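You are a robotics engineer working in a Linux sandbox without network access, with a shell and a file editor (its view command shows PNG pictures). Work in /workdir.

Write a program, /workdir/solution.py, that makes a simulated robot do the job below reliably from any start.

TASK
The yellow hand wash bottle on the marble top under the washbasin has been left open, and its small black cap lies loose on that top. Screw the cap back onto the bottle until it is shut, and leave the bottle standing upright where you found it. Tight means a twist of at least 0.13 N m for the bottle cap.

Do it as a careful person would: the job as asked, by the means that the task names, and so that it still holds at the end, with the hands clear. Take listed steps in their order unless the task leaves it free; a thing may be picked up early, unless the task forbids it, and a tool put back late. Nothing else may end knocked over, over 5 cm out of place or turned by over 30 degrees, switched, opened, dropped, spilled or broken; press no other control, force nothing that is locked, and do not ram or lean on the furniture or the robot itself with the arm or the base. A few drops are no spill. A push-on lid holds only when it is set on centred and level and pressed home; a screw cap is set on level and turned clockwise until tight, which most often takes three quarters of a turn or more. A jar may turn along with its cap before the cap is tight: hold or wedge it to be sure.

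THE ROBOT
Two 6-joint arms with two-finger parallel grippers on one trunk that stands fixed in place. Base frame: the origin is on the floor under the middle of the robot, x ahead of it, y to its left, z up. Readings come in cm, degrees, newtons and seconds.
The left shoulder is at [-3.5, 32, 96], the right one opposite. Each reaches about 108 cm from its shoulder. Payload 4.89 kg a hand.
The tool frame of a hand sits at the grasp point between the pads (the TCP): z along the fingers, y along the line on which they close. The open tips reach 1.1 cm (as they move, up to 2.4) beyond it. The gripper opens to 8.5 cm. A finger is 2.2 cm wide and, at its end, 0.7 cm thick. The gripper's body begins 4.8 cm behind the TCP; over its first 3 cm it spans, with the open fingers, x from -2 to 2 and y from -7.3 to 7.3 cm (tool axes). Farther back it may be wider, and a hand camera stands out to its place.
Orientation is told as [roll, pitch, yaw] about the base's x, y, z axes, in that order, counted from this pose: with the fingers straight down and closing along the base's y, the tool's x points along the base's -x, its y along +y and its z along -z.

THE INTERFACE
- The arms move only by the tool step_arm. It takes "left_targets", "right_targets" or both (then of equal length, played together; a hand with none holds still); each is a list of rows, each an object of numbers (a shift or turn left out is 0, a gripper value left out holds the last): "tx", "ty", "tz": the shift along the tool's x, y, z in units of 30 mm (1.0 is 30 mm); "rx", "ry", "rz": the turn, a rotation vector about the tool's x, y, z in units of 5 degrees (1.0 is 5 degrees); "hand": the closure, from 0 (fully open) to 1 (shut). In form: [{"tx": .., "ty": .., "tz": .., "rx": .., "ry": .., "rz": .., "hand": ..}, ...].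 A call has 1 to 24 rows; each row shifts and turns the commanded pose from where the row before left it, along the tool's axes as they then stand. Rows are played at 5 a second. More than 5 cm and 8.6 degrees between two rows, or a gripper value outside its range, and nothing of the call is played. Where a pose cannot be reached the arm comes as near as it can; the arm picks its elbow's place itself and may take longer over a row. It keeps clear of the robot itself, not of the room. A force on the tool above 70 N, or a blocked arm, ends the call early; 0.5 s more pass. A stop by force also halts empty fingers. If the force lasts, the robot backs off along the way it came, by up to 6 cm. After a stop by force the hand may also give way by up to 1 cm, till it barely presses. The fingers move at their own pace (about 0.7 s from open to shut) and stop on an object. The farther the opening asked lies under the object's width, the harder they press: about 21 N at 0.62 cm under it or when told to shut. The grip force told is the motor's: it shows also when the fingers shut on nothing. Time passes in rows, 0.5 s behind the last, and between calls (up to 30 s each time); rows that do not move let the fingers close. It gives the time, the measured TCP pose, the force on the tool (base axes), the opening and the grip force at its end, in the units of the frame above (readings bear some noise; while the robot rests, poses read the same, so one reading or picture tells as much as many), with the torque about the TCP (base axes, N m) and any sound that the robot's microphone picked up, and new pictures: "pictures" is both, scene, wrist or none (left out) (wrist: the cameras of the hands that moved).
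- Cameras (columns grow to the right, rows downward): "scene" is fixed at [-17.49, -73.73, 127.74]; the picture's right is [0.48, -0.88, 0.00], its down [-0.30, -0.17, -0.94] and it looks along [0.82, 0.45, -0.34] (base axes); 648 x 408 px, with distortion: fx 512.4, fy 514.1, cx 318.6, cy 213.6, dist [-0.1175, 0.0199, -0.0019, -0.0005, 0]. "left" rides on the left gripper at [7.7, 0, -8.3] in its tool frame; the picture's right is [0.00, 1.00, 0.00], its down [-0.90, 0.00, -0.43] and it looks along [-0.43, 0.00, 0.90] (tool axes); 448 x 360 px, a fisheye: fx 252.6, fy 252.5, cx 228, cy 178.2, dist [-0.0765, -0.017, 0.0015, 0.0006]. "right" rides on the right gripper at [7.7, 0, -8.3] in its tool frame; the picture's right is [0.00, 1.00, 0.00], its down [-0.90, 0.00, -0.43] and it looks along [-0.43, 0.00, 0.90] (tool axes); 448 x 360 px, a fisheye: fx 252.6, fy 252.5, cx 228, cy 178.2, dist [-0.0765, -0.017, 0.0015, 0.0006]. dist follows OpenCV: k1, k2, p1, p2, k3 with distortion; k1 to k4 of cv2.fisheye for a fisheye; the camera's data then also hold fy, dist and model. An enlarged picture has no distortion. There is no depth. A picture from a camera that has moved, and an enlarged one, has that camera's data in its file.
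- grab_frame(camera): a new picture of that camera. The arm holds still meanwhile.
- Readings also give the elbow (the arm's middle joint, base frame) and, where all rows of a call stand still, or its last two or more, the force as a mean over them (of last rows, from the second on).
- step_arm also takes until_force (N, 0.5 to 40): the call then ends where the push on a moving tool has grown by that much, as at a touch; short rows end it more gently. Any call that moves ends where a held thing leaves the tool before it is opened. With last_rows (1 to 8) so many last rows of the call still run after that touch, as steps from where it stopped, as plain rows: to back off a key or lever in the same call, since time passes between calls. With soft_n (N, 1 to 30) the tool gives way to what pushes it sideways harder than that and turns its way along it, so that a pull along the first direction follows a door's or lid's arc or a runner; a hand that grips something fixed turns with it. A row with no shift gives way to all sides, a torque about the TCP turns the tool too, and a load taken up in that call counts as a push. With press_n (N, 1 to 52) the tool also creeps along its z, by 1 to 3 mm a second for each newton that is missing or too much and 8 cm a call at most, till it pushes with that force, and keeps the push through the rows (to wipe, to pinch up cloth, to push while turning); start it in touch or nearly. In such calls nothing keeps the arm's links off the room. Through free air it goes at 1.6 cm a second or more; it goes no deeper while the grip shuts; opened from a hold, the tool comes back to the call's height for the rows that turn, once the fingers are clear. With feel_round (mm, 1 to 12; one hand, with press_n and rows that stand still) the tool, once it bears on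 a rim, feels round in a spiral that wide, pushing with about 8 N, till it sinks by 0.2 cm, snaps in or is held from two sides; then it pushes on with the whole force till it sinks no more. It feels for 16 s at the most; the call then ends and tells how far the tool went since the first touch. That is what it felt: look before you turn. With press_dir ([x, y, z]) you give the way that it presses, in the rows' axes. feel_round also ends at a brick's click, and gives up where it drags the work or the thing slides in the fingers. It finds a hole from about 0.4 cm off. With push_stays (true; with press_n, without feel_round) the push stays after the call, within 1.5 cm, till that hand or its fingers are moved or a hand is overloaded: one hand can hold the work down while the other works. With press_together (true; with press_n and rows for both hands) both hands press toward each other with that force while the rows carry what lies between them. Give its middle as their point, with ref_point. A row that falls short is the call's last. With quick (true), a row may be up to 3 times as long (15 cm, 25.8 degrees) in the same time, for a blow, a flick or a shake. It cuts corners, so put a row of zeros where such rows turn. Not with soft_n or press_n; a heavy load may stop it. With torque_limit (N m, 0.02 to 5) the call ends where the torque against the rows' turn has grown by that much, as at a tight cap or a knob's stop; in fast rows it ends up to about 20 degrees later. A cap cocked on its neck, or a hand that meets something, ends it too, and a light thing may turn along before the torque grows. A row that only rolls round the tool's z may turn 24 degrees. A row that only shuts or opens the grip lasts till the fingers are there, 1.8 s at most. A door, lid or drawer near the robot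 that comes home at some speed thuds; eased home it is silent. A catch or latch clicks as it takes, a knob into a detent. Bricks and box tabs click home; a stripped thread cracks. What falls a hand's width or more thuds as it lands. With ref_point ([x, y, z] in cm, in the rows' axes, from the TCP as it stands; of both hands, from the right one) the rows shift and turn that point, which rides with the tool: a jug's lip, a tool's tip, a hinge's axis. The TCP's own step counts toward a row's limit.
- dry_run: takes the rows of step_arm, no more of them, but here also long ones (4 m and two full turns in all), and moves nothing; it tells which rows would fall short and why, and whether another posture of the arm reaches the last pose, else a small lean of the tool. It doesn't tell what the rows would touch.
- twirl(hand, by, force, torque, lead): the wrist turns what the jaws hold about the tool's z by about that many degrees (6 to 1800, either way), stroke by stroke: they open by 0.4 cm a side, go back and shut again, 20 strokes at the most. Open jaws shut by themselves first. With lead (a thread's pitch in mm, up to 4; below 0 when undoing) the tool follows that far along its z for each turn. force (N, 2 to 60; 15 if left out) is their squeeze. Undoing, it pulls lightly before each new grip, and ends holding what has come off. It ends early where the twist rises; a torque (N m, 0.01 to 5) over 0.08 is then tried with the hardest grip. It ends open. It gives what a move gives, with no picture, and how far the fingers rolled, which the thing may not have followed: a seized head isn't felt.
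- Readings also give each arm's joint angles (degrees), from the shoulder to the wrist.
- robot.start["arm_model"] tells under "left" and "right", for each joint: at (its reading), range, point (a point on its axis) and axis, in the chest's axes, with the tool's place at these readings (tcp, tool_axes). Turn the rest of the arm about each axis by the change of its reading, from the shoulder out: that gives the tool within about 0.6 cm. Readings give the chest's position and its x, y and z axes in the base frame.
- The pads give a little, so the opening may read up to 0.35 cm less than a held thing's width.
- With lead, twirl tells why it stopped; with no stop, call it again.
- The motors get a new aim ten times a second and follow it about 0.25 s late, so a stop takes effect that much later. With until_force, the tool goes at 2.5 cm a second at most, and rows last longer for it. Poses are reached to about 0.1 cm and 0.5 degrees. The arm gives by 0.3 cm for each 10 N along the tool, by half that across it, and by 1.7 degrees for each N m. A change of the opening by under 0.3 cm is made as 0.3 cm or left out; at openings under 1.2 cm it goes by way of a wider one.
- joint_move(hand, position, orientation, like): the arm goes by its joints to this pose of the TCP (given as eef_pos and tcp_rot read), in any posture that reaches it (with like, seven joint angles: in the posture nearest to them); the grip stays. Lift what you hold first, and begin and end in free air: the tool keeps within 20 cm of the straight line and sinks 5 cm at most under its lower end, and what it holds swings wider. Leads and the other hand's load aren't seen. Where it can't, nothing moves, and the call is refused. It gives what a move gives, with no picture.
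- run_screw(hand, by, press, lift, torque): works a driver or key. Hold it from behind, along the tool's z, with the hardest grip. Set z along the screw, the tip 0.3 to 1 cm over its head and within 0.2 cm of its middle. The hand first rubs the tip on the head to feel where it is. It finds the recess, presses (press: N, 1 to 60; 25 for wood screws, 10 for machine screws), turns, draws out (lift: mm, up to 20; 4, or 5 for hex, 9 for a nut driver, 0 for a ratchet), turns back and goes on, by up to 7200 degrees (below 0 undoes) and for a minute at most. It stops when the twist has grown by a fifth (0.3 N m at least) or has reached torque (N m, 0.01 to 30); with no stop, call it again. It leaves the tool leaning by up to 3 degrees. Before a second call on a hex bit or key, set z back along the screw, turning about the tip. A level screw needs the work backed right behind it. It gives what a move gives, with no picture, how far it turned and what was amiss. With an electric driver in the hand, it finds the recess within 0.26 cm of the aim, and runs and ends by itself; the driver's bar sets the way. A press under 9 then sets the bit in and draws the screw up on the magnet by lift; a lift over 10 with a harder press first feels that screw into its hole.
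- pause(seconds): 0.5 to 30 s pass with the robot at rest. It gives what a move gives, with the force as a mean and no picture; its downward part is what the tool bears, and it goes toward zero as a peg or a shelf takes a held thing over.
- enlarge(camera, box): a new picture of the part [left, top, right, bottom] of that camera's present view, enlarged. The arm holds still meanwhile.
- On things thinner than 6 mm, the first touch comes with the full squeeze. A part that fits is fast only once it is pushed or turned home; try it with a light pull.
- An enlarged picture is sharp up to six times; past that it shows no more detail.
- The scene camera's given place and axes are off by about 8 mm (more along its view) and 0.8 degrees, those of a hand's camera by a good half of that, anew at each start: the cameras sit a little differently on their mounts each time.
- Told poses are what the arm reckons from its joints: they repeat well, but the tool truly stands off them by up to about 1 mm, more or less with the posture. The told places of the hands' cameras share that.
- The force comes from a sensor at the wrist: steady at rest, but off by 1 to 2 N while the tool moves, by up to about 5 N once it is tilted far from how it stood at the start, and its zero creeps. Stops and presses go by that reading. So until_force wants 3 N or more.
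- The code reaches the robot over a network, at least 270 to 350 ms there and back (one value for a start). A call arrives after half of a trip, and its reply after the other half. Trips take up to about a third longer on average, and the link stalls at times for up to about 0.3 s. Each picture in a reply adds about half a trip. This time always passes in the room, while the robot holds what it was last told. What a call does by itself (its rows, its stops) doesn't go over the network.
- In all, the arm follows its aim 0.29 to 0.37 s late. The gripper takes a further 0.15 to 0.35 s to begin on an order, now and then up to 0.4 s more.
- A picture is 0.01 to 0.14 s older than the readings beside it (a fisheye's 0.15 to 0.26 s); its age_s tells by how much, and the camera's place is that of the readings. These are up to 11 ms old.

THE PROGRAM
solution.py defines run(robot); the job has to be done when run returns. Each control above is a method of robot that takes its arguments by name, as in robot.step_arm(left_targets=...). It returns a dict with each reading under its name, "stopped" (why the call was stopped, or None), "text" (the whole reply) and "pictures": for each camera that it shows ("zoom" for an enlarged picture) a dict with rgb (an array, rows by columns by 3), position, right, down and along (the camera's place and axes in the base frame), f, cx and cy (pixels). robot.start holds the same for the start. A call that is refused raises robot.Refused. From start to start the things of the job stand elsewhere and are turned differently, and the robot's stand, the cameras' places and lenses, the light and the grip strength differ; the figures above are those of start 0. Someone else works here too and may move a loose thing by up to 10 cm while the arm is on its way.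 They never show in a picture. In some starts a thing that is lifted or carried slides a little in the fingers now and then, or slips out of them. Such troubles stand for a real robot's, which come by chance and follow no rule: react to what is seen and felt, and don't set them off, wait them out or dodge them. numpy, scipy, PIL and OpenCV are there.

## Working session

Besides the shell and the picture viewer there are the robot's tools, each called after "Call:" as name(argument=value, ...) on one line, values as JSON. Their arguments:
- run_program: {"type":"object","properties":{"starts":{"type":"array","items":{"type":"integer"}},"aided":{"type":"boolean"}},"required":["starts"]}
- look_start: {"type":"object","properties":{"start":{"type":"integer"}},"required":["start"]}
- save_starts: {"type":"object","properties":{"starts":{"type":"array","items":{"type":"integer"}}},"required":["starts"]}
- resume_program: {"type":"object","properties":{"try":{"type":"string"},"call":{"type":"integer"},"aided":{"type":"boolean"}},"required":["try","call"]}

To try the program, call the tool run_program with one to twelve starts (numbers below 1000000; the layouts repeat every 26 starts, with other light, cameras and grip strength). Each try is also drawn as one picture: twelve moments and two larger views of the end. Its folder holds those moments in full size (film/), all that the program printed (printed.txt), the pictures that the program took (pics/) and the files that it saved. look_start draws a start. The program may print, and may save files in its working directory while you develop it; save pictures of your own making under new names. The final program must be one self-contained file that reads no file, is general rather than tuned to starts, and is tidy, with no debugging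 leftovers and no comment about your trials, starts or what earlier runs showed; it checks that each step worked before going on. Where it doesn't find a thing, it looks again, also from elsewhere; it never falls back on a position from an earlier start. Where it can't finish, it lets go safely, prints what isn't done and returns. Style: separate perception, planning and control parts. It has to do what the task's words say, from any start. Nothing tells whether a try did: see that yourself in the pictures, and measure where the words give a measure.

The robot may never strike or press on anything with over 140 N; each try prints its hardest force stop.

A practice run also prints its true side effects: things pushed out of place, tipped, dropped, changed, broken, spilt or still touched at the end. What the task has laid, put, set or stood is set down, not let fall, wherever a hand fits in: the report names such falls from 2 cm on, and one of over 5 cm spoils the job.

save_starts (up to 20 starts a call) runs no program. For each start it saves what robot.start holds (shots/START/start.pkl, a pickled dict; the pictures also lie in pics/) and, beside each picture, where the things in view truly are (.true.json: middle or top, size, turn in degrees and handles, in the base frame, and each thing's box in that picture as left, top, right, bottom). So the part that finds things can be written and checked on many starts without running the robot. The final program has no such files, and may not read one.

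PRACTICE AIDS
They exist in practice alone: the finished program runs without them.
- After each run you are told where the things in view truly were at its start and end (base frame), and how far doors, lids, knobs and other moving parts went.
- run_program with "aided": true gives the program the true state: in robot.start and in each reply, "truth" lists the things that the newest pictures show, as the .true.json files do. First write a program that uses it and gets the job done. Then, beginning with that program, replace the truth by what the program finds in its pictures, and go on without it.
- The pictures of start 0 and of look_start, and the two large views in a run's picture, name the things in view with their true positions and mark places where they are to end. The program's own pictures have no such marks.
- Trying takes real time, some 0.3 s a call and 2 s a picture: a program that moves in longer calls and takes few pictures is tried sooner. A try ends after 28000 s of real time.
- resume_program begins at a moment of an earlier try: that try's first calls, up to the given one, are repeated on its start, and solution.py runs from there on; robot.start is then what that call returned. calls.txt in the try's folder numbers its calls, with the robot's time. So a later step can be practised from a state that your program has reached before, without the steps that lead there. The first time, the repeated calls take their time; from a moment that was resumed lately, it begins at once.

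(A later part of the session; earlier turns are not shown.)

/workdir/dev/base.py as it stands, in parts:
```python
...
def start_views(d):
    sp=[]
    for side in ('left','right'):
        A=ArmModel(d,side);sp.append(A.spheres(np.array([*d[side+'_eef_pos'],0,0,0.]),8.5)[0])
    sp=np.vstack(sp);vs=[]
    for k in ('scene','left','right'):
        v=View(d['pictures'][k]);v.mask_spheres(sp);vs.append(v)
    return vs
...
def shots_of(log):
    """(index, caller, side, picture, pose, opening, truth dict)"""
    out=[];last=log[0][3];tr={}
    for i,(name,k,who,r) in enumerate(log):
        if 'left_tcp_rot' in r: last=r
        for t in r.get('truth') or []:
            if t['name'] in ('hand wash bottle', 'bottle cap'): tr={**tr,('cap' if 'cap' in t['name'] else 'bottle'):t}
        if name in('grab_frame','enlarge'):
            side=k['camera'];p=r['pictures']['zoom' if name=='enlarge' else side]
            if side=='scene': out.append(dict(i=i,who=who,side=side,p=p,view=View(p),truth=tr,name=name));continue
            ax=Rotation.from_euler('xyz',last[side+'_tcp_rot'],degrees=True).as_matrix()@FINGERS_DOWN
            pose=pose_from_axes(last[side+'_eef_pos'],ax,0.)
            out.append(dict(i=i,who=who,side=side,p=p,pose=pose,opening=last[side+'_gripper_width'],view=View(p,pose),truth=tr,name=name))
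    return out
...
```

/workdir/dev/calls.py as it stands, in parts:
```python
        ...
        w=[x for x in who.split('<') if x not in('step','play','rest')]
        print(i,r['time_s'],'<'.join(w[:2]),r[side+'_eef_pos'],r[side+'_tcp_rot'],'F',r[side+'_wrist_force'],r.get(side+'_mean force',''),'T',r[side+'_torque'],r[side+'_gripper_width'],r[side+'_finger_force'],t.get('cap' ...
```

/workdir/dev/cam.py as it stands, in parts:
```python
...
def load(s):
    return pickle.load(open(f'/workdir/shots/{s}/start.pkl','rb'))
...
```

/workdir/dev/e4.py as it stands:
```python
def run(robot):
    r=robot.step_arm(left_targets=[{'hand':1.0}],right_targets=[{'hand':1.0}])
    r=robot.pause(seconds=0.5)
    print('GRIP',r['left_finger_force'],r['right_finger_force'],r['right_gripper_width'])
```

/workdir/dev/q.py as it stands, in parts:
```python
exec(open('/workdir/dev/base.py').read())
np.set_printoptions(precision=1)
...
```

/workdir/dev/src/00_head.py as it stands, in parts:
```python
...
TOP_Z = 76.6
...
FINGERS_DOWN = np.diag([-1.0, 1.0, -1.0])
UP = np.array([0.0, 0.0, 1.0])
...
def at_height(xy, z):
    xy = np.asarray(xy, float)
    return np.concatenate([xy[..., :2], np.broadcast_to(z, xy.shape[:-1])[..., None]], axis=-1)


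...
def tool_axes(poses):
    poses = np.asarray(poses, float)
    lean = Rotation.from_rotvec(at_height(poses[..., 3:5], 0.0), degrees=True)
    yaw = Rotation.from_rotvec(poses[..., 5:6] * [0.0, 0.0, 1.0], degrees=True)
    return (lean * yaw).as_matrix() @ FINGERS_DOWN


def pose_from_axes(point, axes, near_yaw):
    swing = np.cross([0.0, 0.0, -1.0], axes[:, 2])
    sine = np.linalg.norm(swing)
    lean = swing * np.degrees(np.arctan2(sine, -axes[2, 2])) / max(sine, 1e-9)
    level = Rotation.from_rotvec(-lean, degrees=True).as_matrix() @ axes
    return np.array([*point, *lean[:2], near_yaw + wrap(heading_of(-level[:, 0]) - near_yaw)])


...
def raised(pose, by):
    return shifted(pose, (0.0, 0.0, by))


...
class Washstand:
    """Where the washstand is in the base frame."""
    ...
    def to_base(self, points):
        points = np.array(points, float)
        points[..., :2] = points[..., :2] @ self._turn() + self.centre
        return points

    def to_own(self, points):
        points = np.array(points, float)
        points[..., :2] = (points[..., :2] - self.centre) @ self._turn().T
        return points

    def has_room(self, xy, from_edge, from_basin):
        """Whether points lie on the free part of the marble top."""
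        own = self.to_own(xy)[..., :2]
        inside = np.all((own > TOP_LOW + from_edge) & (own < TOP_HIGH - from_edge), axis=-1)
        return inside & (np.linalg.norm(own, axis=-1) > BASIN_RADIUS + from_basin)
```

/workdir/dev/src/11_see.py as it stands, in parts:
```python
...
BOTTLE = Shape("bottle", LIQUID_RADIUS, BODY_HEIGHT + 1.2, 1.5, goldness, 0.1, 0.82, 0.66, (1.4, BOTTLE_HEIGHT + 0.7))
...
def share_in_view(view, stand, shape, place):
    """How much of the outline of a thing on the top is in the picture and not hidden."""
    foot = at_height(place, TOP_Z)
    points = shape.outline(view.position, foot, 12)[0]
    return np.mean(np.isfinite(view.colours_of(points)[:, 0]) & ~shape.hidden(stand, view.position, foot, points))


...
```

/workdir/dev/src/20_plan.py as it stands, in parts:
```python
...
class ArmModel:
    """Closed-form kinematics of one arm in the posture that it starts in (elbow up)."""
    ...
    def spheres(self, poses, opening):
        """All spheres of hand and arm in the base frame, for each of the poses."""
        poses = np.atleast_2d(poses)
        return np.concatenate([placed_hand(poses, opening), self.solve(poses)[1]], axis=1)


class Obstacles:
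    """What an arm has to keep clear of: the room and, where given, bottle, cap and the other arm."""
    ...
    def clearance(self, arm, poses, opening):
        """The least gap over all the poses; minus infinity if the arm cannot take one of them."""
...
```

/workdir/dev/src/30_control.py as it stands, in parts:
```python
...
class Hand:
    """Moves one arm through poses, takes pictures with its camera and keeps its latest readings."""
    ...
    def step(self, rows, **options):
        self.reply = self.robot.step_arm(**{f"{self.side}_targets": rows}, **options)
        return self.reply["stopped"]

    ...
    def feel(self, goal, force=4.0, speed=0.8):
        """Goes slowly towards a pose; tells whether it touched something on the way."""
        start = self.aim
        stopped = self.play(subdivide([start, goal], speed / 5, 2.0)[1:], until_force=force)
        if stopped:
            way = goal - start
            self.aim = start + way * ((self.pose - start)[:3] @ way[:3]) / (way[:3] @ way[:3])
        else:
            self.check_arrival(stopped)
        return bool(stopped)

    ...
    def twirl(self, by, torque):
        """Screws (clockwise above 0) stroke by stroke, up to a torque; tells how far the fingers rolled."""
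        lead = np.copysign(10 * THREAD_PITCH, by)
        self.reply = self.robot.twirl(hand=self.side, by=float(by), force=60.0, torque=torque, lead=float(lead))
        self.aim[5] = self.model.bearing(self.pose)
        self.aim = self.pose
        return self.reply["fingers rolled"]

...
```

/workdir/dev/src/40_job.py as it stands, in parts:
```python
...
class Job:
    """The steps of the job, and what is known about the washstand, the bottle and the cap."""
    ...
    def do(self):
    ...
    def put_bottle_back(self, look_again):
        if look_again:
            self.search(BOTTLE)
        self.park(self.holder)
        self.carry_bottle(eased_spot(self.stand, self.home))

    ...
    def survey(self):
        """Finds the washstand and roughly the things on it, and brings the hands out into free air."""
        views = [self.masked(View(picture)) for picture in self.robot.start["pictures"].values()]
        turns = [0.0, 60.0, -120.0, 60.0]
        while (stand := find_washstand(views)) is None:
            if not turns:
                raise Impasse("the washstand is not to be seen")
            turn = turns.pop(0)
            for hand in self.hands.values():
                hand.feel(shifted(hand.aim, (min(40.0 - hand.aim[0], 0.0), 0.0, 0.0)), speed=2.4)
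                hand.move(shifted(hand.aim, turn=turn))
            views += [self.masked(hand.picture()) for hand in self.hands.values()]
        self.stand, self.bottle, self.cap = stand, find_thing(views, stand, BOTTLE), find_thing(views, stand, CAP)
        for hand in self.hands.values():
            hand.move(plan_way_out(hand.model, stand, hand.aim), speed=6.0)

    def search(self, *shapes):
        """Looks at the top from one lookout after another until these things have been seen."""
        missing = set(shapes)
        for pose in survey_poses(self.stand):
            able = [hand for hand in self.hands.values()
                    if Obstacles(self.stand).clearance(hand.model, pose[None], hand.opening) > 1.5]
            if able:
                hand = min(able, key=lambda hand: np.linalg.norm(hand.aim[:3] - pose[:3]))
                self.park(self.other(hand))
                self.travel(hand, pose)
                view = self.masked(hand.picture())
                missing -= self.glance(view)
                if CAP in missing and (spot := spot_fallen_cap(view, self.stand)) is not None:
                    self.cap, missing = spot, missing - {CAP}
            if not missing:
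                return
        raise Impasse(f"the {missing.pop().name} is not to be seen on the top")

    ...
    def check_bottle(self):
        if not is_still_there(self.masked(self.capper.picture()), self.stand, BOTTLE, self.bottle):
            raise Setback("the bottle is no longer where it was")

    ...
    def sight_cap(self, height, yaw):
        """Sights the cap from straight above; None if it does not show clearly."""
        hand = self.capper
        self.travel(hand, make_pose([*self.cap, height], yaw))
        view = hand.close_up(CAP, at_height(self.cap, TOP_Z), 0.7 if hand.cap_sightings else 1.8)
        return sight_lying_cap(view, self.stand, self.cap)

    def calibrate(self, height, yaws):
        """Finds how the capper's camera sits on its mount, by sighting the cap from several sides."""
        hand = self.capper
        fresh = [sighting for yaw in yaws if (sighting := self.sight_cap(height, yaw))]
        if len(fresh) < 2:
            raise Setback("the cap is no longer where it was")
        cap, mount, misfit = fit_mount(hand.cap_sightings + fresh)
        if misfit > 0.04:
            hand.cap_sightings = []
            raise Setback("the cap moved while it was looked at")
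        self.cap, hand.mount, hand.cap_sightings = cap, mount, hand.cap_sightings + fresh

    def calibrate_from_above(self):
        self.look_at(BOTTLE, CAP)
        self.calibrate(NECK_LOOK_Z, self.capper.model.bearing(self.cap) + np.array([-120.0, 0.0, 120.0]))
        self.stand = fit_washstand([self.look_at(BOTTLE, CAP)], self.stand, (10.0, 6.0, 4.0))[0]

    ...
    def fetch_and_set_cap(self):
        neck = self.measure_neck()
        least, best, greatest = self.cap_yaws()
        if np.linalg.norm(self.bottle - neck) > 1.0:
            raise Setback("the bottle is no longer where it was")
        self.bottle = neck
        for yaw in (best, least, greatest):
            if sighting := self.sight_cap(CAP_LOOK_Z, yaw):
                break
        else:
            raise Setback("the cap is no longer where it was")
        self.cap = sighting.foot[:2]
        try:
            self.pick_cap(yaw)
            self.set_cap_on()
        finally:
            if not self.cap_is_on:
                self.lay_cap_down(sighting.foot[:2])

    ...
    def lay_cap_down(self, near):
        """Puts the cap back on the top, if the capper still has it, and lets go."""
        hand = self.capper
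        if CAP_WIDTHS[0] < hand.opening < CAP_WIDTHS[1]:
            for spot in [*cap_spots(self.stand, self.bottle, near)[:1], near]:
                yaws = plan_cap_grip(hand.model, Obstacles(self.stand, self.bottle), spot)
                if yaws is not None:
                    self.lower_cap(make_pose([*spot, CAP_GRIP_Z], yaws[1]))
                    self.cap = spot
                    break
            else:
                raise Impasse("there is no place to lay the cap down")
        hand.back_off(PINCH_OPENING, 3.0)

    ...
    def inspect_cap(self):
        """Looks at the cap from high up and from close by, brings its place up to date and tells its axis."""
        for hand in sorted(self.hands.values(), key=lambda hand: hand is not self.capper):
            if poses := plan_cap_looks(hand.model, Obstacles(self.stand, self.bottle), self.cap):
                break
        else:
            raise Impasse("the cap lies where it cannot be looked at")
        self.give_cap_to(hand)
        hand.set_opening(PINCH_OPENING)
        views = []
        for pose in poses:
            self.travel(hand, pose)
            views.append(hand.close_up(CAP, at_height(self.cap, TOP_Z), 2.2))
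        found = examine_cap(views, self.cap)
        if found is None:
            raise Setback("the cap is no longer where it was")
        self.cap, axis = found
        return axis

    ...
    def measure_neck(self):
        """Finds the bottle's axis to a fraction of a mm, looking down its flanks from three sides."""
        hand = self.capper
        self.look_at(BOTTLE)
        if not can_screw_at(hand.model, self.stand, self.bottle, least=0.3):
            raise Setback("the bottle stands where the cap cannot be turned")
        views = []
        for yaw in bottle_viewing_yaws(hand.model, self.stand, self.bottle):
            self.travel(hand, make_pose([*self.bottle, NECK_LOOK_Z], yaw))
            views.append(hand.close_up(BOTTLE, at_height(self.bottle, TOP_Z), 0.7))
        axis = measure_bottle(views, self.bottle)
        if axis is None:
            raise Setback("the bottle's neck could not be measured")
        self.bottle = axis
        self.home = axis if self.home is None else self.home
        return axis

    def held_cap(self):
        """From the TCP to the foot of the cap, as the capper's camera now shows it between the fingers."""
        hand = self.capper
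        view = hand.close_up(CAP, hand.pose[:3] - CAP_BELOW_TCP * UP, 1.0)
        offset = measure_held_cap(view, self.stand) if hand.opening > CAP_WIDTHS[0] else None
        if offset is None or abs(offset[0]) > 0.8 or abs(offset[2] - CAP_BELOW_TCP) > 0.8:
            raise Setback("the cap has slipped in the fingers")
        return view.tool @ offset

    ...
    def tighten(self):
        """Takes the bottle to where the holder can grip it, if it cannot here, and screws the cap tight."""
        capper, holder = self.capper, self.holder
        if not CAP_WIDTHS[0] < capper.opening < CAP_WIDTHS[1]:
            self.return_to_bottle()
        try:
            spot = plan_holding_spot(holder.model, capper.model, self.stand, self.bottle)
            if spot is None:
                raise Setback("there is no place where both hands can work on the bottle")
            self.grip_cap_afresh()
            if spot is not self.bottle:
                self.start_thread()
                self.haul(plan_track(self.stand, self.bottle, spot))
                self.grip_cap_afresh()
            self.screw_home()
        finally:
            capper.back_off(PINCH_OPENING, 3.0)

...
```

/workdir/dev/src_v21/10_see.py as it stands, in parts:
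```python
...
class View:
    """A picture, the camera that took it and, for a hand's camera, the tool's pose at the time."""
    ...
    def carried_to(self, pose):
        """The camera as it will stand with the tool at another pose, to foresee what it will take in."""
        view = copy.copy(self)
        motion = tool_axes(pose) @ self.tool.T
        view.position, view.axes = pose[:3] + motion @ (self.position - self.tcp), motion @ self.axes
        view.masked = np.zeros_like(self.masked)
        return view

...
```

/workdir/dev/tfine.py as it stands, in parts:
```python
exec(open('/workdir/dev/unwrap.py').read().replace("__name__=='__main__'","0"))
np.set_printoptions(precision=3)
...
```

```bash
cd /workdir; sed -i 's/(min(40.0 - hand.aim\[0\], 0.0), 0.0, 0.0)/(min(40.0 - hand.aim[0], -1.0), 0.0, 0.0)/' dev/src/40_job.py
cat > dev/sim.py <<'E'
"""Planning test: the job with ideal perception and contact, on made-up layouts."""
exec(open('/workdir/dev/base.py').read()); exec(open('/workdir/dev/src/40_job.py').read())
from multiprocessing import Pool
import io,contextlib,types,traceback
np.set_printoptions(precision=1)
D0=load(1); W=types.SimpleNamespace()
def callers():
    fr=sys._getframe(1);n=[]
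    while fr: n.append(fr.f_code.co_name);fr=fr.f_back
    return n
class Fake:
    class Refused(Exception): pass
    def __init__(s,starts):
        s.start=dict(D0); s.P={}; s.w={'left':8.5,'right':8.5}; s.gap=(9,''); s.n=0; s.arms={k:ArmModel(D0,k) for k in s.w}
        for k,p in starts.items(): s.P[k]=np.array([*p,0,0,0.]); 
        s.start.update(s.reply())
    def reply(s,stopped=None):
        r={'stopped':stopped,'pictures':{**D0['pictures'],'zoom':D0['pictures']['left']},'fingers rolled':170.}
        for k,p in s.P.items():
            r[k+'_eef_pos']=p[:3].copy(); r[k+'_tcp_rot']=Rotation.from_matrix(tool_axes(p)@FINGERS_DOWN).as_euler('xyz',degrees=True)
            r[k+'_gripper_width']=s.w[k]; r[k+'_wrist_force']=[0,0,0]; r[k+'_torque']=[0,0,0]
        return r
    def pause(s,**k): return s.reply()
    def grab_frame(s,**k): return s.reply()
    def enlarge(s,**k): return s.reply()
    def twirl(s,**k): return s.reply()
    def step_arm(s,**k):
        side='left' if 'left_targets' in k else 'right'; c=callers(); s.n+=1; poses=[]; p0=s.P[side]
        for row in k[side+'_targets']:
            if 'hand' in row:
                w=8.5*(1-row['hand'])
                if w<2.3:
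                    w=4.76 if 'screw_home' in c and side!=W.job.capper.side else 2.04 if 'carry_bottle' in c and not W.job.cap_is_on else 2.42
                s.w[side]=w; continue
            p=s.P[side];A=tool_axes(p)
            q=pose_from_axes(p[:3]+A@[3*row[x] for x in('tx','ty','tz')],A@Rotation.from_rotvec([5*row[x] for x in('rx','ry','rz')],degrees=True).as_matrix(),p[5])
            s.P[side]=q; poses.append(q)
        st=None
        if 'until_force' in k:
            back={'haul':1.0,'set_cap_on':0.7,'lower_cap':1.0}.get(c[c.index('feel')+1])
            if back and poses and k[side+'_targets'][-1] is not None:
                s.P[side]=raised(s.P[side],back); st='touch'; poses=[]
        if 'haul' in c: W.bottle=W.bottle+(s.P[side]-p0)[:2]
        if poses:
            o='left' if side=='right' else 'right'; free='travel' in c
            ob=Obstacles(W.st,W.bottle if free else None,None,s.arms[o].spheres(s.P[o],s.w[o])[0] if free else None)
            g=ob.clearance(s.arms[side],np.array(poses),s.w[side])
            if g<s.gap[0] and 'survey' not in c and 'pick_cap' not in c: s.gap=(round(g,1),'<'.join(c[4:7]))
        return s.reply(st)
G=globals()
G['find_washstand']=lambda v:W.st
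G['fit_washstand']=lambda v,st,r:(W.st,100)
G['find_thing']=lambda v,st,sh:(W.bottle+W.rng.normal(0,1,2) if sh is BOTTLE else W.cap+W.rng.normal(0,.5,2))
def _loc(v,st,sh,e):
    p=W.bottle if sh is BOTTLE else W.cap; W.share=min(W.share,share_in_view(v,st,sh,p)) if 'look_at' in callers() else W.share
    return p+W.rng.normal(0,.1,2) if share_in_view(v,st,sh,p)>0.4 else None
G['locate']=_loc; G['spot_fallen_cap']=lambda *a:None
G['is_still_there']=lambda *a:True
G['sight_lying_cap']=lambda *a:types.SimpleNamespace(foot=at_height(W.cap,TOP_Z))
G['fit_mount']=lambda s:(W.cap.copy(),np.zeros(6),0.)
G['measure_bottle']=lambda v,n:W.bottle.copy()
G['measure_held_cap']=lambda *a:np.array([0,0,2.6])
G['examine_cap']=lambda *a:(W.cap.copy(),UP)
Job.final_twist=lambda s:0.22
Hand.picture=lambda s:s.camera.carried_to(s.pose)
Hand.close_up=lambda s,*a:View(D0['pictures']['left'],s.pose)
_sc=Job.shift_cap
def _shift(j,a,b): _sc(j,a,b); W.cap=(b[:3]+tool_axes(b)[:,2]*2.3)[:2]
Job.shift_cap=_shift
_hi=Hand.__init__
def _init(s,robot,side):
    _hi(s,robot,side); s.camera=View(D0['pictures'][side],np.array([*D0[side+'_eef_pos'],0,0,0.]))
Hand.__init__=_init
def one(seed):
    rng=W.rng=np.random.default_rng(seed)
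    while True:
        yaw=rng.choice(YAWS); c=np.array([rng.integers(7,15)*5.,rng.integers(-2,6)*5.]) if yaw==0 else np.array([rng.integers(9,15)*5.,rng.integers(-3,3)*5.])
        st=Washstand(np.zeros(2),yaw); cap=st.to_base(c); st=W.st=Washstand(st.to_base(c+[15.56,19.34]),yaw)
        b=rng.uniform([-9,-21.5],[16.5,-15]); 
        if np.hypot(*b)<19.6: continue
        W.bottle=st.to_base(b); W.cap=cap
        if MOVED:
            W.cap=cap+rng.uniform(-8,8,2)
            if not st.has_room(W.cap,1.5,1.3) or np.linalg.norm(W.cap-W.bottle)<4: continue
        mid=(cap+W.bottle)/2
        starts={'left':[*(mid+rng.uniform([-17,18],[0,32])),rng.uniform(107,117)],'right':[*(mid+rng.uniform([-17,-32],[5,-15])),rng.uniform(107,117)]}
        if yaw: starts={'left':[rng.uniform(38,56),rng.uniform(-8,-3),rng.uniform(107,117)],'right':[rng.uniform(32,54),rng.uniform(-61,-44),rng.uniform(107,117)]} if yaw<0 else {'right':[rng.uniform(38,56),-rng.uniform(-8,-3),rng.uniform(107,117)],'left':[rng.uniform(32,54),-rng.uniform(-61,-44),rng.uniform(107,117)]}
        R=Fake(starts)
        if all(Obstacles(st).clearance(R.arms[k],R.P[k][None],8.5)>-0.4 for k in starts): break
    home=W.bottle.copy(); W.share=1; out=io.StringIO(); t=time.time(); cap0=st.to_own(W.cap)
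    with contextlib.redirect_stdout(out):
        try: W.job=Job(R); W.job.do()
        except Exception: traceback.print_exc(file=out)
    lines=out.getvalue().strip().split('\n')
    ok=len(lines)==1 and 'is shut' in lines[0] and R.gap[0]>0.25
    return '%s %d yaw %d c %s b %s cap %s %s gap %s share %.2f off %.1f n %d t %.0f %s'%('ok ' if ok else 'BAD' if 'is shut' not in lines[-1] else 'hm ',seed,yaw,c,b,cap0,W.job.capper and W.job.capper.side,R.gap,W.share,np.linalg.norm(W.bottle-home),R.n,time.time()-t,'' if ok else list(dict.fromkeys(lines))[-8:])
YAWS=[0,0,0,-45]; MOVED=False
if __name__=='__main__':
    exec(sys.argv[3] if len(sys.argv)>3 else '')
    for r in Pool(2).imap(one,range(int(sys.argv[1]),int(sys.argv[2]))): print(r,flush=True)
E
timeout 550 python dev/sim.py 0 30
```

```text
ok  0 yaw -45 c [60.  0.] b [ -8.  -21.4] cap [-15.6 -19.3] right gap (0.7, 'travel<sight_cap<calibrate') share 0.88 off 0.0 n 45 t 3 
ok  1 yaw 0 c [ 45. -10.] b [ -5.6 -18.9] cap [-15.6 -19.3] left gap (0.8, 'travel<set_cap_on<fetch_and_set_cap') share 0.81 off 0.0 n 49 t 5 
ok  2 yaw -45 c [ 70. -10.] b [  8.7 -20.8] cap [-15.6 -19.3] right gap (0.7, 'travel<set_cap_on<fetch_and_set_cap') share 0.62 off 0.1 n 91 t 8 
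hm  3 yaw -45 c [50. 10.] b [ 15.8 -19.6] cap [-15.6 -19.3] right gap (-1.5, 'travel<look_at<calibrate_from_above') share 0.62 off 0.3 n 107 t 16 ['The bottle is shut and stands at its place.']
ok  4 yaw 0 c [60.  5.] b [  8.  -20.6] cap [-15.6 -19.3] left gap (0.7, 'travel<set_cap_on<fetch_and_set_cap') share 0.88 off 0.2 n 78 t 11 
ok  5 yaw 0 c [ 65. -10.] b [  4.1 -19.6] cap [-15.6 -19.3] left gap (0.8, 'travel<set_cap_on<fetch_and_set_cap') share 0.88 off 0.5 n 75 t 8 
ok  6 yaw -45 c [50.  5.] b [ -5.9 -21.2] cap [-15.6 -19.3] right gap (0.7, 'travel<set_cap_on<fetch_and_set_cap') share 0.85 off 0.2 n 65 t 7 
ok  7 yaw -45 c [60.  5.] b [ 10.8 -20. ] cap [-15.6 -19.3] right gap (0.7, 'travel<set_cap_on<fetch_and_set_cap') share 0.58 off 0.2 n 91 t 11 
ok  8 yaw 0 c [ 45. -10.] b [  3.2 -19.9] cap [-15.6 -19.3] left gap (0.8, 'travel<set_cap_on<fetch_and_set_cap') share 0.88 off 0.3 n 75 t 11 
ok  9 yaw 0 c [60. 15.] b [ 14.3 -15.9] cap [-15.6 -19.3] left gap (0.7, 'travel<set_cap_on<fetch_and_set_cap') share 0.88 off 0.2 n 80 t 10 
ok  10 yaw -45 c [ 70. -10.] b [ 12.1 -20.5] cap [-15.6 -19.3] right gap (0.7, 'travel<set_cap_on<fetch_and_set_cap') share 0.62 off 0.1 n 95 t 9 
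BAD 11 yaw 0 c [40. 20.] b [  6.3 -21.3] cap [-15.6 -19.3] left gap (2.0, 'travel<search<close_bottle') share 1.00 off 0.0 n 7 t 3 ['Setback: there is no place to park the right hand.', 'Not done: the cap is not on the bottle; the hands are not drawn back.']
BAD 12 yaw 0 c [45. 25.] b [ -4.2 -20.3] cap [-15.6 -19.3] left gap (5.0, 'travel<search<close_bottle') share 1.00 off 0.0 n 7 t 3 ['Setback: there is no place to park the right hand.', 'Not done: the cap is not on the bottle; the hands are not drawn back.']
ok  13 yaw -45 c [70.  5.] b [ 11.7 -19.8] cap [-15.6 -19.3] right gap (0.7, 'travel<set_cap_on<fetch_and_set_cap') share 0.88 off 0.2 n 91 t 8 
ok  14 yaw 0 c [ 40. -10.] b [ 14.6 -16.6] cap [-15.6 -19.3] left gap (0.7, 'haul<carry_bottle<put_bottle_back') share 0.88 off 0.3 n 81 t 11 
ok  15 yaw -45 c [65.  5.] b [ -0.2 -21.2] cap [-15.6 -19.3] right gap (0.7, 'travel<set_cap_on<fetch_and_set_cap') share 0.88 off 0.1 n 73 t 5 
ok  16 yaw 0 c [55. 20.] b [ -6.6 -19.2] cap [-15.6 -19.3] left gap (0.7, 'travel<set_cap_on<fetch_and_set_cap') share 0.85 off 0.0 n 47 t 6 
ok  17 yaw 0 c [ 65. -10.] b [  5.2 -19.1] cap [-15.6 -19.3] left gap (0.8, 'travel<set_cap_on<fetch_and_set_cap') share 0.56 off 0.8 n 74 t 9 
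BAD 18 yaw -45 c [ 55. -10.] b [ -1.8 -21. ] cap [-15.6 -19.3] left gap (0.4, 'shift_cap<_shift<right_cap') share 1.00 off 0.0 n 166 t 12 ['Setback: no way was found to bring cap and bottle together.', 'Not done: the cap is not on the bottle.']
ok  19 yaw 0 c [50.  0.] b [ -2.  -21.1] cap [-15.6 -19.3] left gap (0.7, 'travel<set_cap_on<fetch_and_set_cap') share 0.88 off 0.0 n 50 t 10 
ok  20 yaw 0 c [40.  5.] b [ -7.2 -20.9] cap [-15.6 -19.3] left gap (0.8, 'travel<sight_cap<calibrate') share 0.85 off 0.0 n 48 t 6 
ok  21 yaw 0 c [65.  5.] b [  9.1 -20.9] cap [-15.6 -19.3] left gap (0.7, 'travel<set_cap_on<fetch_and_set_cap') share 0.88 off 0.1 n 77 t 10 
hm  22 yaw 0 c [35.  5.] b [ 16.2 -16. ] cap [-15.6 -19.3] left gap (0.4, 'carry_bottle<put_cap_on<close_bottle') share 0.88 off 0.1 n 93 t 27 ['Setback: the bottle cannot be carried from where it stands.', 'The bottle is shut and stands at its place.']
ok  23 yaw 0 c [60.  5.] b [ -5.7 -20.8] cap [-15.6 -19.3] left gap (0.8, 'travel<set_cap_on<fetch_and_set_cap') share 0.85 off 0.0 n 46 t 7 
ok  24 yaw 0 c [60.  0.] b [  0.6 -20.4] cap [-15.6 -19.3] left gap (0.7, 'travel<set_cap_on<fetch_and_set_cap') share 0.83 off 0.0 n 50 t 7 
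ok  25 yaw 0 c [45. 15.] b [  6.4 -21. ] cap [-15.6 -19.3] left gap (0.7, 'travel<set_cap_on<fetch_and_set_cap') share 0.88 off 0.2 n 74 t 13 
ok  26 yaw 0 c [65.  0.] b [ 15.5 -18.1] cap [-15.6 -19.3] left gap (0.7, 'travel<set_cap_on<fetch_and_set_cap') share 0.88 off 0.2 n 81 t 10 
ok  27 yaw 0 c [60. -5.] b [ -5.9 -19.4] cap [-15.6 -19.3] left gap (0.8, 'travel<set_cap_on<fetch_and_set_cap') share 0.88 off 0.0 n 47 t 6 
ok  28 yaw 0 c [65. -5.] b [ 10.5 -21.3] cap [-15.6 -19.3] left gap (0.7, 'travel<set_cap_on<fetch_and_set_cap') share 0.88 off 0.2 n 80 t 11 
ok  29 yaw 0 c [70.  0.] b [  6.6 -20. ] cap [-15.6 -19.3] left gap (0.7, 'travel<set_cap_on<fetch_and_set_cap') share 0.88 off 0.3 n 77 t 9 
```

```bash
cd /workdir; ls; ls dev dev/src; wc -l dev/src/*; cat dev/build.sh
```

```text
dev
pics
runs
shots
solution.py
start0
dev:
a.png
b.png
ba.py
base.py
build.sh
c.png
cal4.pkl
calls.py
cam.py
capshots.pkl
checks.pkl
collect.py
d.png
dbg.py
e1.py
e2.py
e3.py
e4.py
e5.py
e6.py
e7.py
e8.py
e9.py
ed.py
fine_data.py
fitroom.py
gl_data.py
lib0.py
logger.py
looks.pkl
lookshots.pkl
mont.py
o.txt
pics.py
prof.py
q.py
q2.py
roomdef.py
seat_data.py
sheet.py
sheet2.py
sim.py
src
src_v21
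tcap.py
tfine.py
tglance.py
tmove.py
toss.py
tossdata.py
tplan.py
tstand.py
undo.py
unwrap.py
v1.py
wire.py
wire2.py

dev/src:
00_head.py
10_see.py
11_see.py
20_plan.py
21_plan.py
30_control.py
40_job.py
  181 dev/src/00_head.py
  217 dev/src/10_see.py
  252 dev/src/11_see.py
  166 dev/src/20_plan.py
  312 dev/src/21_plan.py
  137 dev/src/30_control.py
  511 dev/src/40_job.py
 1776 total
#!/bin/sh
cd /workdir
if [ "$1" = final ]; then cat dev/src/[0-9]*.py > solution.py; else cat dev/src/[0-9]*.py dev/logger.py $1 > solution.py; fi
python -c "import ast;ast.parse(open('solution.py').read())"; wc -l solution.py
```

```bash
cd /workdir; cat dev/src/00_head* dev/src/10_see*
```

```text
"""Screw the loose black cap back onto the yellow hand wash bottle.

One hand (the capper) picks the cap up and screws it on from above, the other (the holder)
grips the bottle's body against the twist. Where the bottle stands too close to the wall or
too far away for that, it is carried along the marble top and put back afterwards.

Units are cm, degrees, N and N m. A pose is [x, y, z, lean_x, lean_y, yaw] in the base frame:
the fingers point down, are turned by yaw and are then tilted by the rotation vector lean.
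"""
import copy
from dataclasses import dataclass

import cv2
import numpy as np
from scipy import ndimage
from scipy.optimize import least_squares
from scipy.signal import fftconvolve
from scipy.spatial.transform import Rotation

# ======================================================================================
# Sizes of things
# ======================================================================================

CAP_RADIUS = 1.205
CAP_HEIGHT = 1.43
CAP_DROP = 0.83           # how far the cap sinks over the neck before its thread bears
THREAD_PITCH = 0.3
BOTTLE_RADIUS = 2.4
LIQUID_RADIUS = 2.3       # inside the clear wall
BOTTLE_HEIGHT = 16.8
BODY_HEIGHT = 12.7        # of the straight part below the shoulder
NECK_RADIUS = 1.0

# The washstand, in its own frame: origin under the middle of the basin, x towards the wall.
TOP_Z = 76.6
TOP_LOW = np.array([-21.0, -23.9])
TOP_HIGH = np.array([19.3, 22.8])
BASIN_RADIUS = 17.6
RIM_Z = 91.0
DRAIN_Z = 79.2
FIXTURES = {
    "cabinet": ([-22, -24, 0], [20, 23, TOP_Z]),
    "wall": ([19.3, -200, 0], [40, 200, 250]),
    "ledge": ([17, -200, 122], [40, 200, 128]),
    "mirror": ([9.5, -26, 127.5], [40, 26, 200]),
    "spout": ([1.5, -3, 104], [40, 1, 114]),
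    "tap lever": ([12, -4, 104], [40, 11, 115]),
    "towel rail": ([9, -73, 50], [40, -38, 82]),
    "side cabinet": ([-50, -140, 0], [40, -70, 103]),
    "plant": ([-8, 32, 0], [40, 90, 135]),
}

# The robot.
ROBOT_BEAM = ([-12, -53, 60], [15, 53, 81])
FULL_OPENING = 8.5
FINGER_WIDTH = 2.2
FINGERS_DOWN = np.diag([-1.0, 1.0, -1.0])
UP = np.array([0.0, 0.0, 1.0])
NECK_TOP_Z = TOP_Z + BOTTLE_HEIGHT


class Setback(Exception):
    """A step did not work out; the job may go on after a fresh look."""


class Impasse(Setback):
    """A step did not work out, and trying it again would not help."""


# ======================================================================================
# Geometry
# ======================================================================================

def unit(v):
    return v / np.linalg.norm(v, axis=-1, keepdims=True)


def heading_vector(degrees):
    angle = np.radians(degrees)
    return np.stack([np.cos(angle), np.sin(angle)], axis=-1)


def heading_of(v):
    return np.degrees(np.arctan2(v[..., 1], v[..., 0]))


def wrap(degrees):
    return (degrees + 180.0) % 360.0 - 180.0


def at_height(xy, z):
    xy = np.asarray(xy, float)
    return np.concatenate([xy[..., :2], np.broadcast_to(z, xy.shape[:-1])[..., None]], axis=-1)


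def make_pose(point, yaw, lean=0.0, towards=None, ahead=0.0):
    """The pose that has `point` on the tool's axis, `ahead` of the TCP, leaning `towards` a heading."""
    dx, dy = heading_vector(yaw if towards is None else towards)
    return advanced(np.array([*point, lean * dy, -lean * dx, yaw], float), -ahead)


def tool_axes(poses):
    poses = np.asarray(poses, float)
    lean = Rotation.from_rotvec(at_height(poses[..., 3:5], 0.0), degrees=True)
    yaw = Rotation.from_rotvec(poses[..., 5:6] * [0.0, 0.0, 1.0], degrees=True)
    return (lean * yaw).as_matrix() @ FINGERS_DOWN


def pose_from_axes(point, axes, near_yaw):
    swing = np.cross([0.0, 0.0, -1.0], axes[:, 2])
    sine = np.linalg.norm(swing)
    lean = swing * np.degrees(np.arctan2(sine, -axes[2, 2])) / max(sine, 1e-9)
    level = Rotation.from_rotvec(-lean, degrees=True).as_matrix() @ axes
    return np.array([*point, *lean[:2], near_yaw + wrap(heading_of(-level[:, 0]) - near_yaw)])


def shifted(pose, shift=(0.0, 0.0, 0.0), turn=0.0):
    return pose + np.array([*shift, 0.0, 0.0, turn])


def raised(pose, by):
    return shifted(pose, (0.0, 0.0, by))


def advanced(pose, by):
    return shifted(pose, tool_axes(pose)[:, 2] * by)


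def subdivide(waypoints, step, turn):
    """Poses along the waypoints, at most `step` and `turn` apart, the first and last included."""
    poses = [np.asarray(waypoints[0], float)]
    for goal in waypoints[1:]:
        change = goal - poses[-1]
        angle = np.linalg.norm(change[3:5]) + abs(change[5])
        count = int(np.ceil(max(np.linalg.norm(change[:3]) / step, angle / turn, 1e-9)))
        poses.extend(np.linspace(poses[-1], goal, count + 1)[1:])
    return np.array(poses)


def tip_reach(opening):
    """How far the finger tips stand out beyond the TCP."""
    return 2.42 - 1.3 * (opening / FULL_OPENING) ** 2.7


def cap_extent(cosine):
    """How far the cap reaches from its middle in a direction with this cosine to its axis."""
    return CAP_HEIGHT / 2 * np.abs(cosine) + CAP_RADIUS * np.sqrt(np.maximum(1.0 - np.square(cosine), 0.0))


def resting_middle(xy, rise):
    """The middle of the cap on the top, where `rise` is the upward part of its axis."""
    return at_height(xy, TOP_Z + cap_extent(rise))


@dataclass
class Washstand:
    """Where the washstand is in the base frame."""
    centre: np.ndarray
    yaw: float

    def _turn(self):
        c, s = heading_vector(self.yaw)
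        return np.array([[c, s], [-s, c]])

    def to_base(self, points):
        points = np.array(points, float)
        points[..., :2] = points[..., :2] @ self._turn() + self.centre
        return points

    def to_own(self, points):
        points = np.array(points, float)
        points[..., :2] = (points[..., :2] - self.centre) @ self._turn().T
        return points

    def has_room(self, xy, from_edge, from_basin):
        """Whether points lie on the free part of the marble top."""
        own = self.to_own(xy)[..., :2]
        inside = np.all((own > TOP_LOW + from_edge) & (own < TOP_HIGH - from_edge), axis=-1)
        return inside & (np.linalg.norm(own, axis=-1) > BASIN_RADIUS + from_basin)


# ======================================================================================
# Perception
# ======================================================================================

class View:
    """A picture, the camera that took it and, for a hand's camera, the tool's pose at the time."""

    def __init__(self, picture, pose=np.zeros(6)):
        self.tcp, self.tool = pose[:3], tool_axes(pose)
        self.told_position = np.array(picture["position"], float)
        self.told_axes = np.column_stack([picture[name] for name in ("right", "down", "along")])
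        self.position, self.axes = self.told_position, self.told_axes
        self.focal = np.array([picture["f"], picture.get("fy", picture["f"])])
        self.centre = np.array([picture["cx"], picture["cy"]])
        self.fisheye = picture.get("model") == "fisheye"
        self.distortion = picture.get("dist")
        self.colour = np.log(cv2.GaussianBlur(picture["rgb"].astype(np.float32), (0, 0), 0.8) + 8.0)
        self.masked = np.zeros(self.colour.shape[:2], np.uint8)

    def mounted(self, mount):
        """The same view from a camera that is shifted and turned on its mount (tool axes)."""
        view = copy.copy(self)
        view.position = self.told_position + self.tool @ mount[:3]
        view.axes = Rotation.from_rotvec(self.tool @ mount[3:], degrees=True).as_matrix() @ self.told_axes
        return view

    def carried_to(self, pose):
        """The camera as it will stand with the tool at another pose, to foresee what it will take in."""
        view = copy.copy(self)
        motion = tool_axes(pose) @ self.tool.T
        view.position, view.axes = pose[:3] + motion @ (self.position - self.tcp), motion @ self.axes
        view.masked = np.zeros_like(self.masked)
        return view

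    def project(self, points):
        """Pixels of points in the base frame; NaN outside the lens's field."""
        local = (points - self.position) @ self.axes
        side = np.maximum(np.linalg.norm(local[..., :2], axis=-1, keepdims=True), 1e-9)
        angle = np.arctan2(side, local[..., 2:])
        angle[angle > (1.35 if self.fisheye else 1.0)] = np.nan
        if self.fisheye:
            plane = local[..., :2] / side * angle * np.polyval([*self.distortion[::-1], 1.0], angle ** 2)
        else:
            plane = local[..., :2] / side * np.tan(angle)
            if self.distortion is not None:
                k1, k2, p1, p2, k3 = self.distortion
                square = np.sum(plane ** 2, axis=-1, keepdims=True)
                plane = plane * (np.polyval([k3, k2, k1, 1.0], square) + 2 * (plane @ [p2, p1])[..., None]) \
                    + square * [p2, p1]
        return plane * self.focal + self.centre

    def mask_spheres(self, spheres):
        """Rules out the pixels that the robot's own parts may cover."""
        distances = np.linalg.norm(spheres[:, :3] - self.position, axis=1)
        for pixel, radius, distance in zip(self.project(spheres[:, :3]), spheres[:, 3] + 0.5, distances):
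            if np.isfinite(pixel).all() and distance > 1.5 * radius:
                size = self.focal[0] * np.arcsin(radius / distance)
                cv2.circle(self.masked, tuple(map(int, pixel)), int(1.1 * size), 1, -1)

    def colours_at(self, pixels):
        """Logarithms of red, green and blue at the pixels; NaN where the picture does not tell."""
        where = np.nan_to_num(pixels[..., ::-1], nan=-9.0).reshape(-1, 2).T
        values = np.stack([ndimage.map_coordinates(self.colour[..., band], where, order=1, cval=np.nan)
                           for band in range(3)], axis=-1)
        values[ndimage.map_coordinates(self.masked, where, order=0) > 0] = np.nan
        return values.reshape(*pixels.shape[:-1], 3)

    def colours_of(self, points, stand=None):
        """The colours seen towards points in the base frame; NaN also where the basin hides them."""
        values = self.colours_at(self.project(points))
        if stand is not None:
            values[behind_basin(stand, self.position, points)] = np.nan
        return values


def behind_post(eye, points, xy, radius, top):
    """Whether an upright cylinder that ends at the height `top` stands between the eye and the points."""
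    sight = eye - points
    below_top = np.clip((top - points[..., 2]) / np.maximum(sight[..., 2], 1e-6), 0.0, 1.0)
    offset, flat = xy - points[..., :2], sight[..., :2]
    nearest = np.clip(np.sum(offset * flat, axis=-1) / np.maximum(np.sum(flat ** 2, axis=-1), 1e-9), 0.0, below_top)
    return (np.linalg.norm(offset - nearest[..., None] * flat, axis=-1) < radius) & (below_top > 0)


def behind_basin(stand, eye, points):
    return behind_post(eye, points, stand.centre, BASIN_RADIUS + 0.2, RIM_Z)


def brightness(colours):
    return colours.mean(axis=-1)


def darkness(colours):
    return -brightness(colours)


def blueness(colours):
    return colours[..., 2]


def goldness(colours):
    return colours[..., 1] - colours[..., 2]


def known_mean(values, axis=-1, least=0.0):
    """The mean of the values that are known, or NaN where less than a share of them is."""
    known = np.isfinite(values)
    mean = np.where(known, values, 0.0).sum(axis=axis) / np.maximum(known.sum(axis=axis), 1)
    return np.where(known.mean(axis=axis) > least, mean, np.nan)


def ring(radius, count):
    return radius * heading_vector(np.arange(count) * 360.0 / count)


def grid_of(low, high, step):
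    return np.moveaxis(np.mgrid[low[0]:high[0]:step, low[1]:high[1]:step], 0, -1)


def find_edges(view, points, outward, reach, feature, least):
    """Looks across a predicted outline for where the feature falls most steeply on the way out.

    Returns the edge's pixels, its normals in the picture and which of the points have an edge.
    """
    pixels = view.project(points)
    tangent = unit(view.project(points + 0.01 * outward[1]) - pixels)
    normals = tangent[:, ::-1] * [1.0, -1.0]
    normals *= np.sign(np.sum(normals * (view.project(points + 0.01 * outward[0]) - pixels), axis=1))[:, None]
    steps = np.arange(-reach - 1.0, reach + 1.01, 0.5)
    profiles = feature(view.colours_at(pixels[:, None] + steps[:, None] * normals[:, None]))
    fall = np.nan_to_num(profiles[:, :-2] - profiles[:, 2:])
    peak = fall[:, 1:-1].argmax(axis=1) + 1
    before, at, after = (fall[np.arange(len(peak)), peak + shift] for shift in (-1, 0, 1))
    offsets = steps[peak + 1] + 0.25 * (after - before) / np.maximum(2 * at - before - after, 1e-9)
    found = (at > least) & (at >= np.maximum(before, after)) & np.isfinite(profiles).all(axis=1)
    return pixels + offsets[:, None] * normals, normals, found


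# ---------------------------------------- washstand

def washstand_outline(stand):
    """Points on the basin's rim and on the top's three free edges, with outward and along directions."""
    around = ring(1.0, 90)
    points, outward = [at_height(around * BASIN_RADIUS, RIM_Z)], [around]
    (front, right), (back, left) = TOP_LOW, TOP_HIGH
    for start, end, normal in (([front, right], [front, left], [-1, 0]), ([front, right], [back, right], [0, -1]),
                               ([front, left], [back, left], [0, 1])):
        points.append(at_height(np.linspace(start, end, 32)[1:-1], TOP_Z))
        outward.append(np.tile(normal, (30, 1)))
    points = np.vstack(points)
    outward = at_height(stand.to_base(np.vstack(outward)) - stand.centre, 0.0)
    return stand.to_base(points), np.array([outward, np.cross([0.0, 0.0, 1.0], outward)])


def basin_evidence(view, grid, step):
    """For each place of the grid, how much the view shows a round rim and a gold drain there."""
    along_x, along_y = np.gradient(brightness(view.colours_of(at_height(grid, RIM_Z))), step)
    slope = np.nan_to_num(along_x + 1j * along_y)
    kernel = grid_of([-BASIN_RADIUS - 2] * 2, [BASIN_RADIUS + 2] * 2, step)
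    kernel = (kernel - kernel.mean(axis=(0, 1))) @ [1, 1j] + 1e-9
    on_rim = np.exp(-0.5 * ((np.abs(kernel) - BASIN_RADIUS) / 0.6) ** 2)
    rim = fftconvolve(slope ** 2 / (np.abs(slope) ** 2 + 0.02 ** 2),
                      on_rim / on_rim.sum() * (np.abs(kernel) / kernel) ** 2, mode="same").real
    gold = goldness(view.colours_of(at_height(grid, DRAIN_Z)))
    spot = ndimage.gaussian_filter(np.nan_to_num(gold), 1.0 / step)
    surround = ring(5.0 / step, 12).round().astype(int)
    surround = np.max([np.roll(spot, shift, axis=(0, 1)) for shift in surround], axis=0)
    return rim + np.clip(spot - surround, 0.0, 0.3)


def top_evidence(views, stand):
    """How much brighter the top is than what lies beyond its edges, if it stands like this."""
    points, (outward, _) = washstand_outline(stand)
    on_top = points[:, 2] == TOP_Z
    inside, outside = points[on_top] - outward[on_top], points[on_top] + outward[on_top]
    contrasts = [blueness(view.colours_of(inside, stand) - view.colours_of(outside, stand)) for view in views]
    return np.nansum(np.clip(contrasts, -0.3, 0.3))


def fit_washstand(views, stand, reaches):
    """Fits the washstand to the edges in the views; also tells how many points bear it out."""
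    def misfits(guess, edges):
        points = washstand_outline(Washstand(guess[:2], guess[2]))[0]
        return np.concatenate([np.sum((view.project(points[found]) - pixels[found]) * normals[found], axis=1)
                               for view, (pixels, normals, found) in zip(views, edges)])

    support = 0
    for reach in reaches:
        points, directions = washstand_outline(stand)
        edges = [find_edges(view, points, directions, reach, blueness, 0.02) for view in views]
        for view, (_, _, found) in zip(views, edges):
            found &= ~behind_basin(stand, view.position, points)
        if sum(found.sum() for _, _, found in edges) < 20:
            return stand, 0
        start, leeway = np.array([*stand.centre, stand.yaw]), np.array([1.5, 1.5, 3.0])
        fit = least_squares(lambda guess: np.nan_to_num(misfits(guess, edges), nan=99.0), start,
                            bounds=(start - leeway, start + leeway), loss="cauchy", f_scale=reach / 3)
        stand, support = Washstand(fit.x[:2], fit.x[2]), np.count_nonzero(np.abs(fit.fun) < reach / 2)
    return stand, support


def find_washstand(views):
    """The washstand before the robot, or None."""
    step = 0.5
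    grid = grid_of([0.0, -120.0], [140.0, 120.0], step)
    evidence = sum(basin_evidence(view, grid, step) for view in views)
    peaks = np.argwhere(evidence == ndimage.maximum_filter(evidence, 25))
    candidates = []
    for peak in sorted(map(tuple, peaks), key=lambda peak: -evidence[peak])[:3]:
        stands = [Washstand(grid[peak], yaw) for yaw in heading_of(grid[peak]) + np.arange(-80.0, 80.0, 2.0)]
        stand = max(stands, key=lambda stand: top_evidence(views, stand))
        stand, support = fit_washstand(views, stand, (12.0, 8.0, 6.0))
        candidates.append((evidence[peak] + support / 200 + top_evidence(views, stand) / 40, stand))
    merit, stand = max(candidates, key=lambda candidate: candidate[0])
    return stand if merit > 2.2 else None
```

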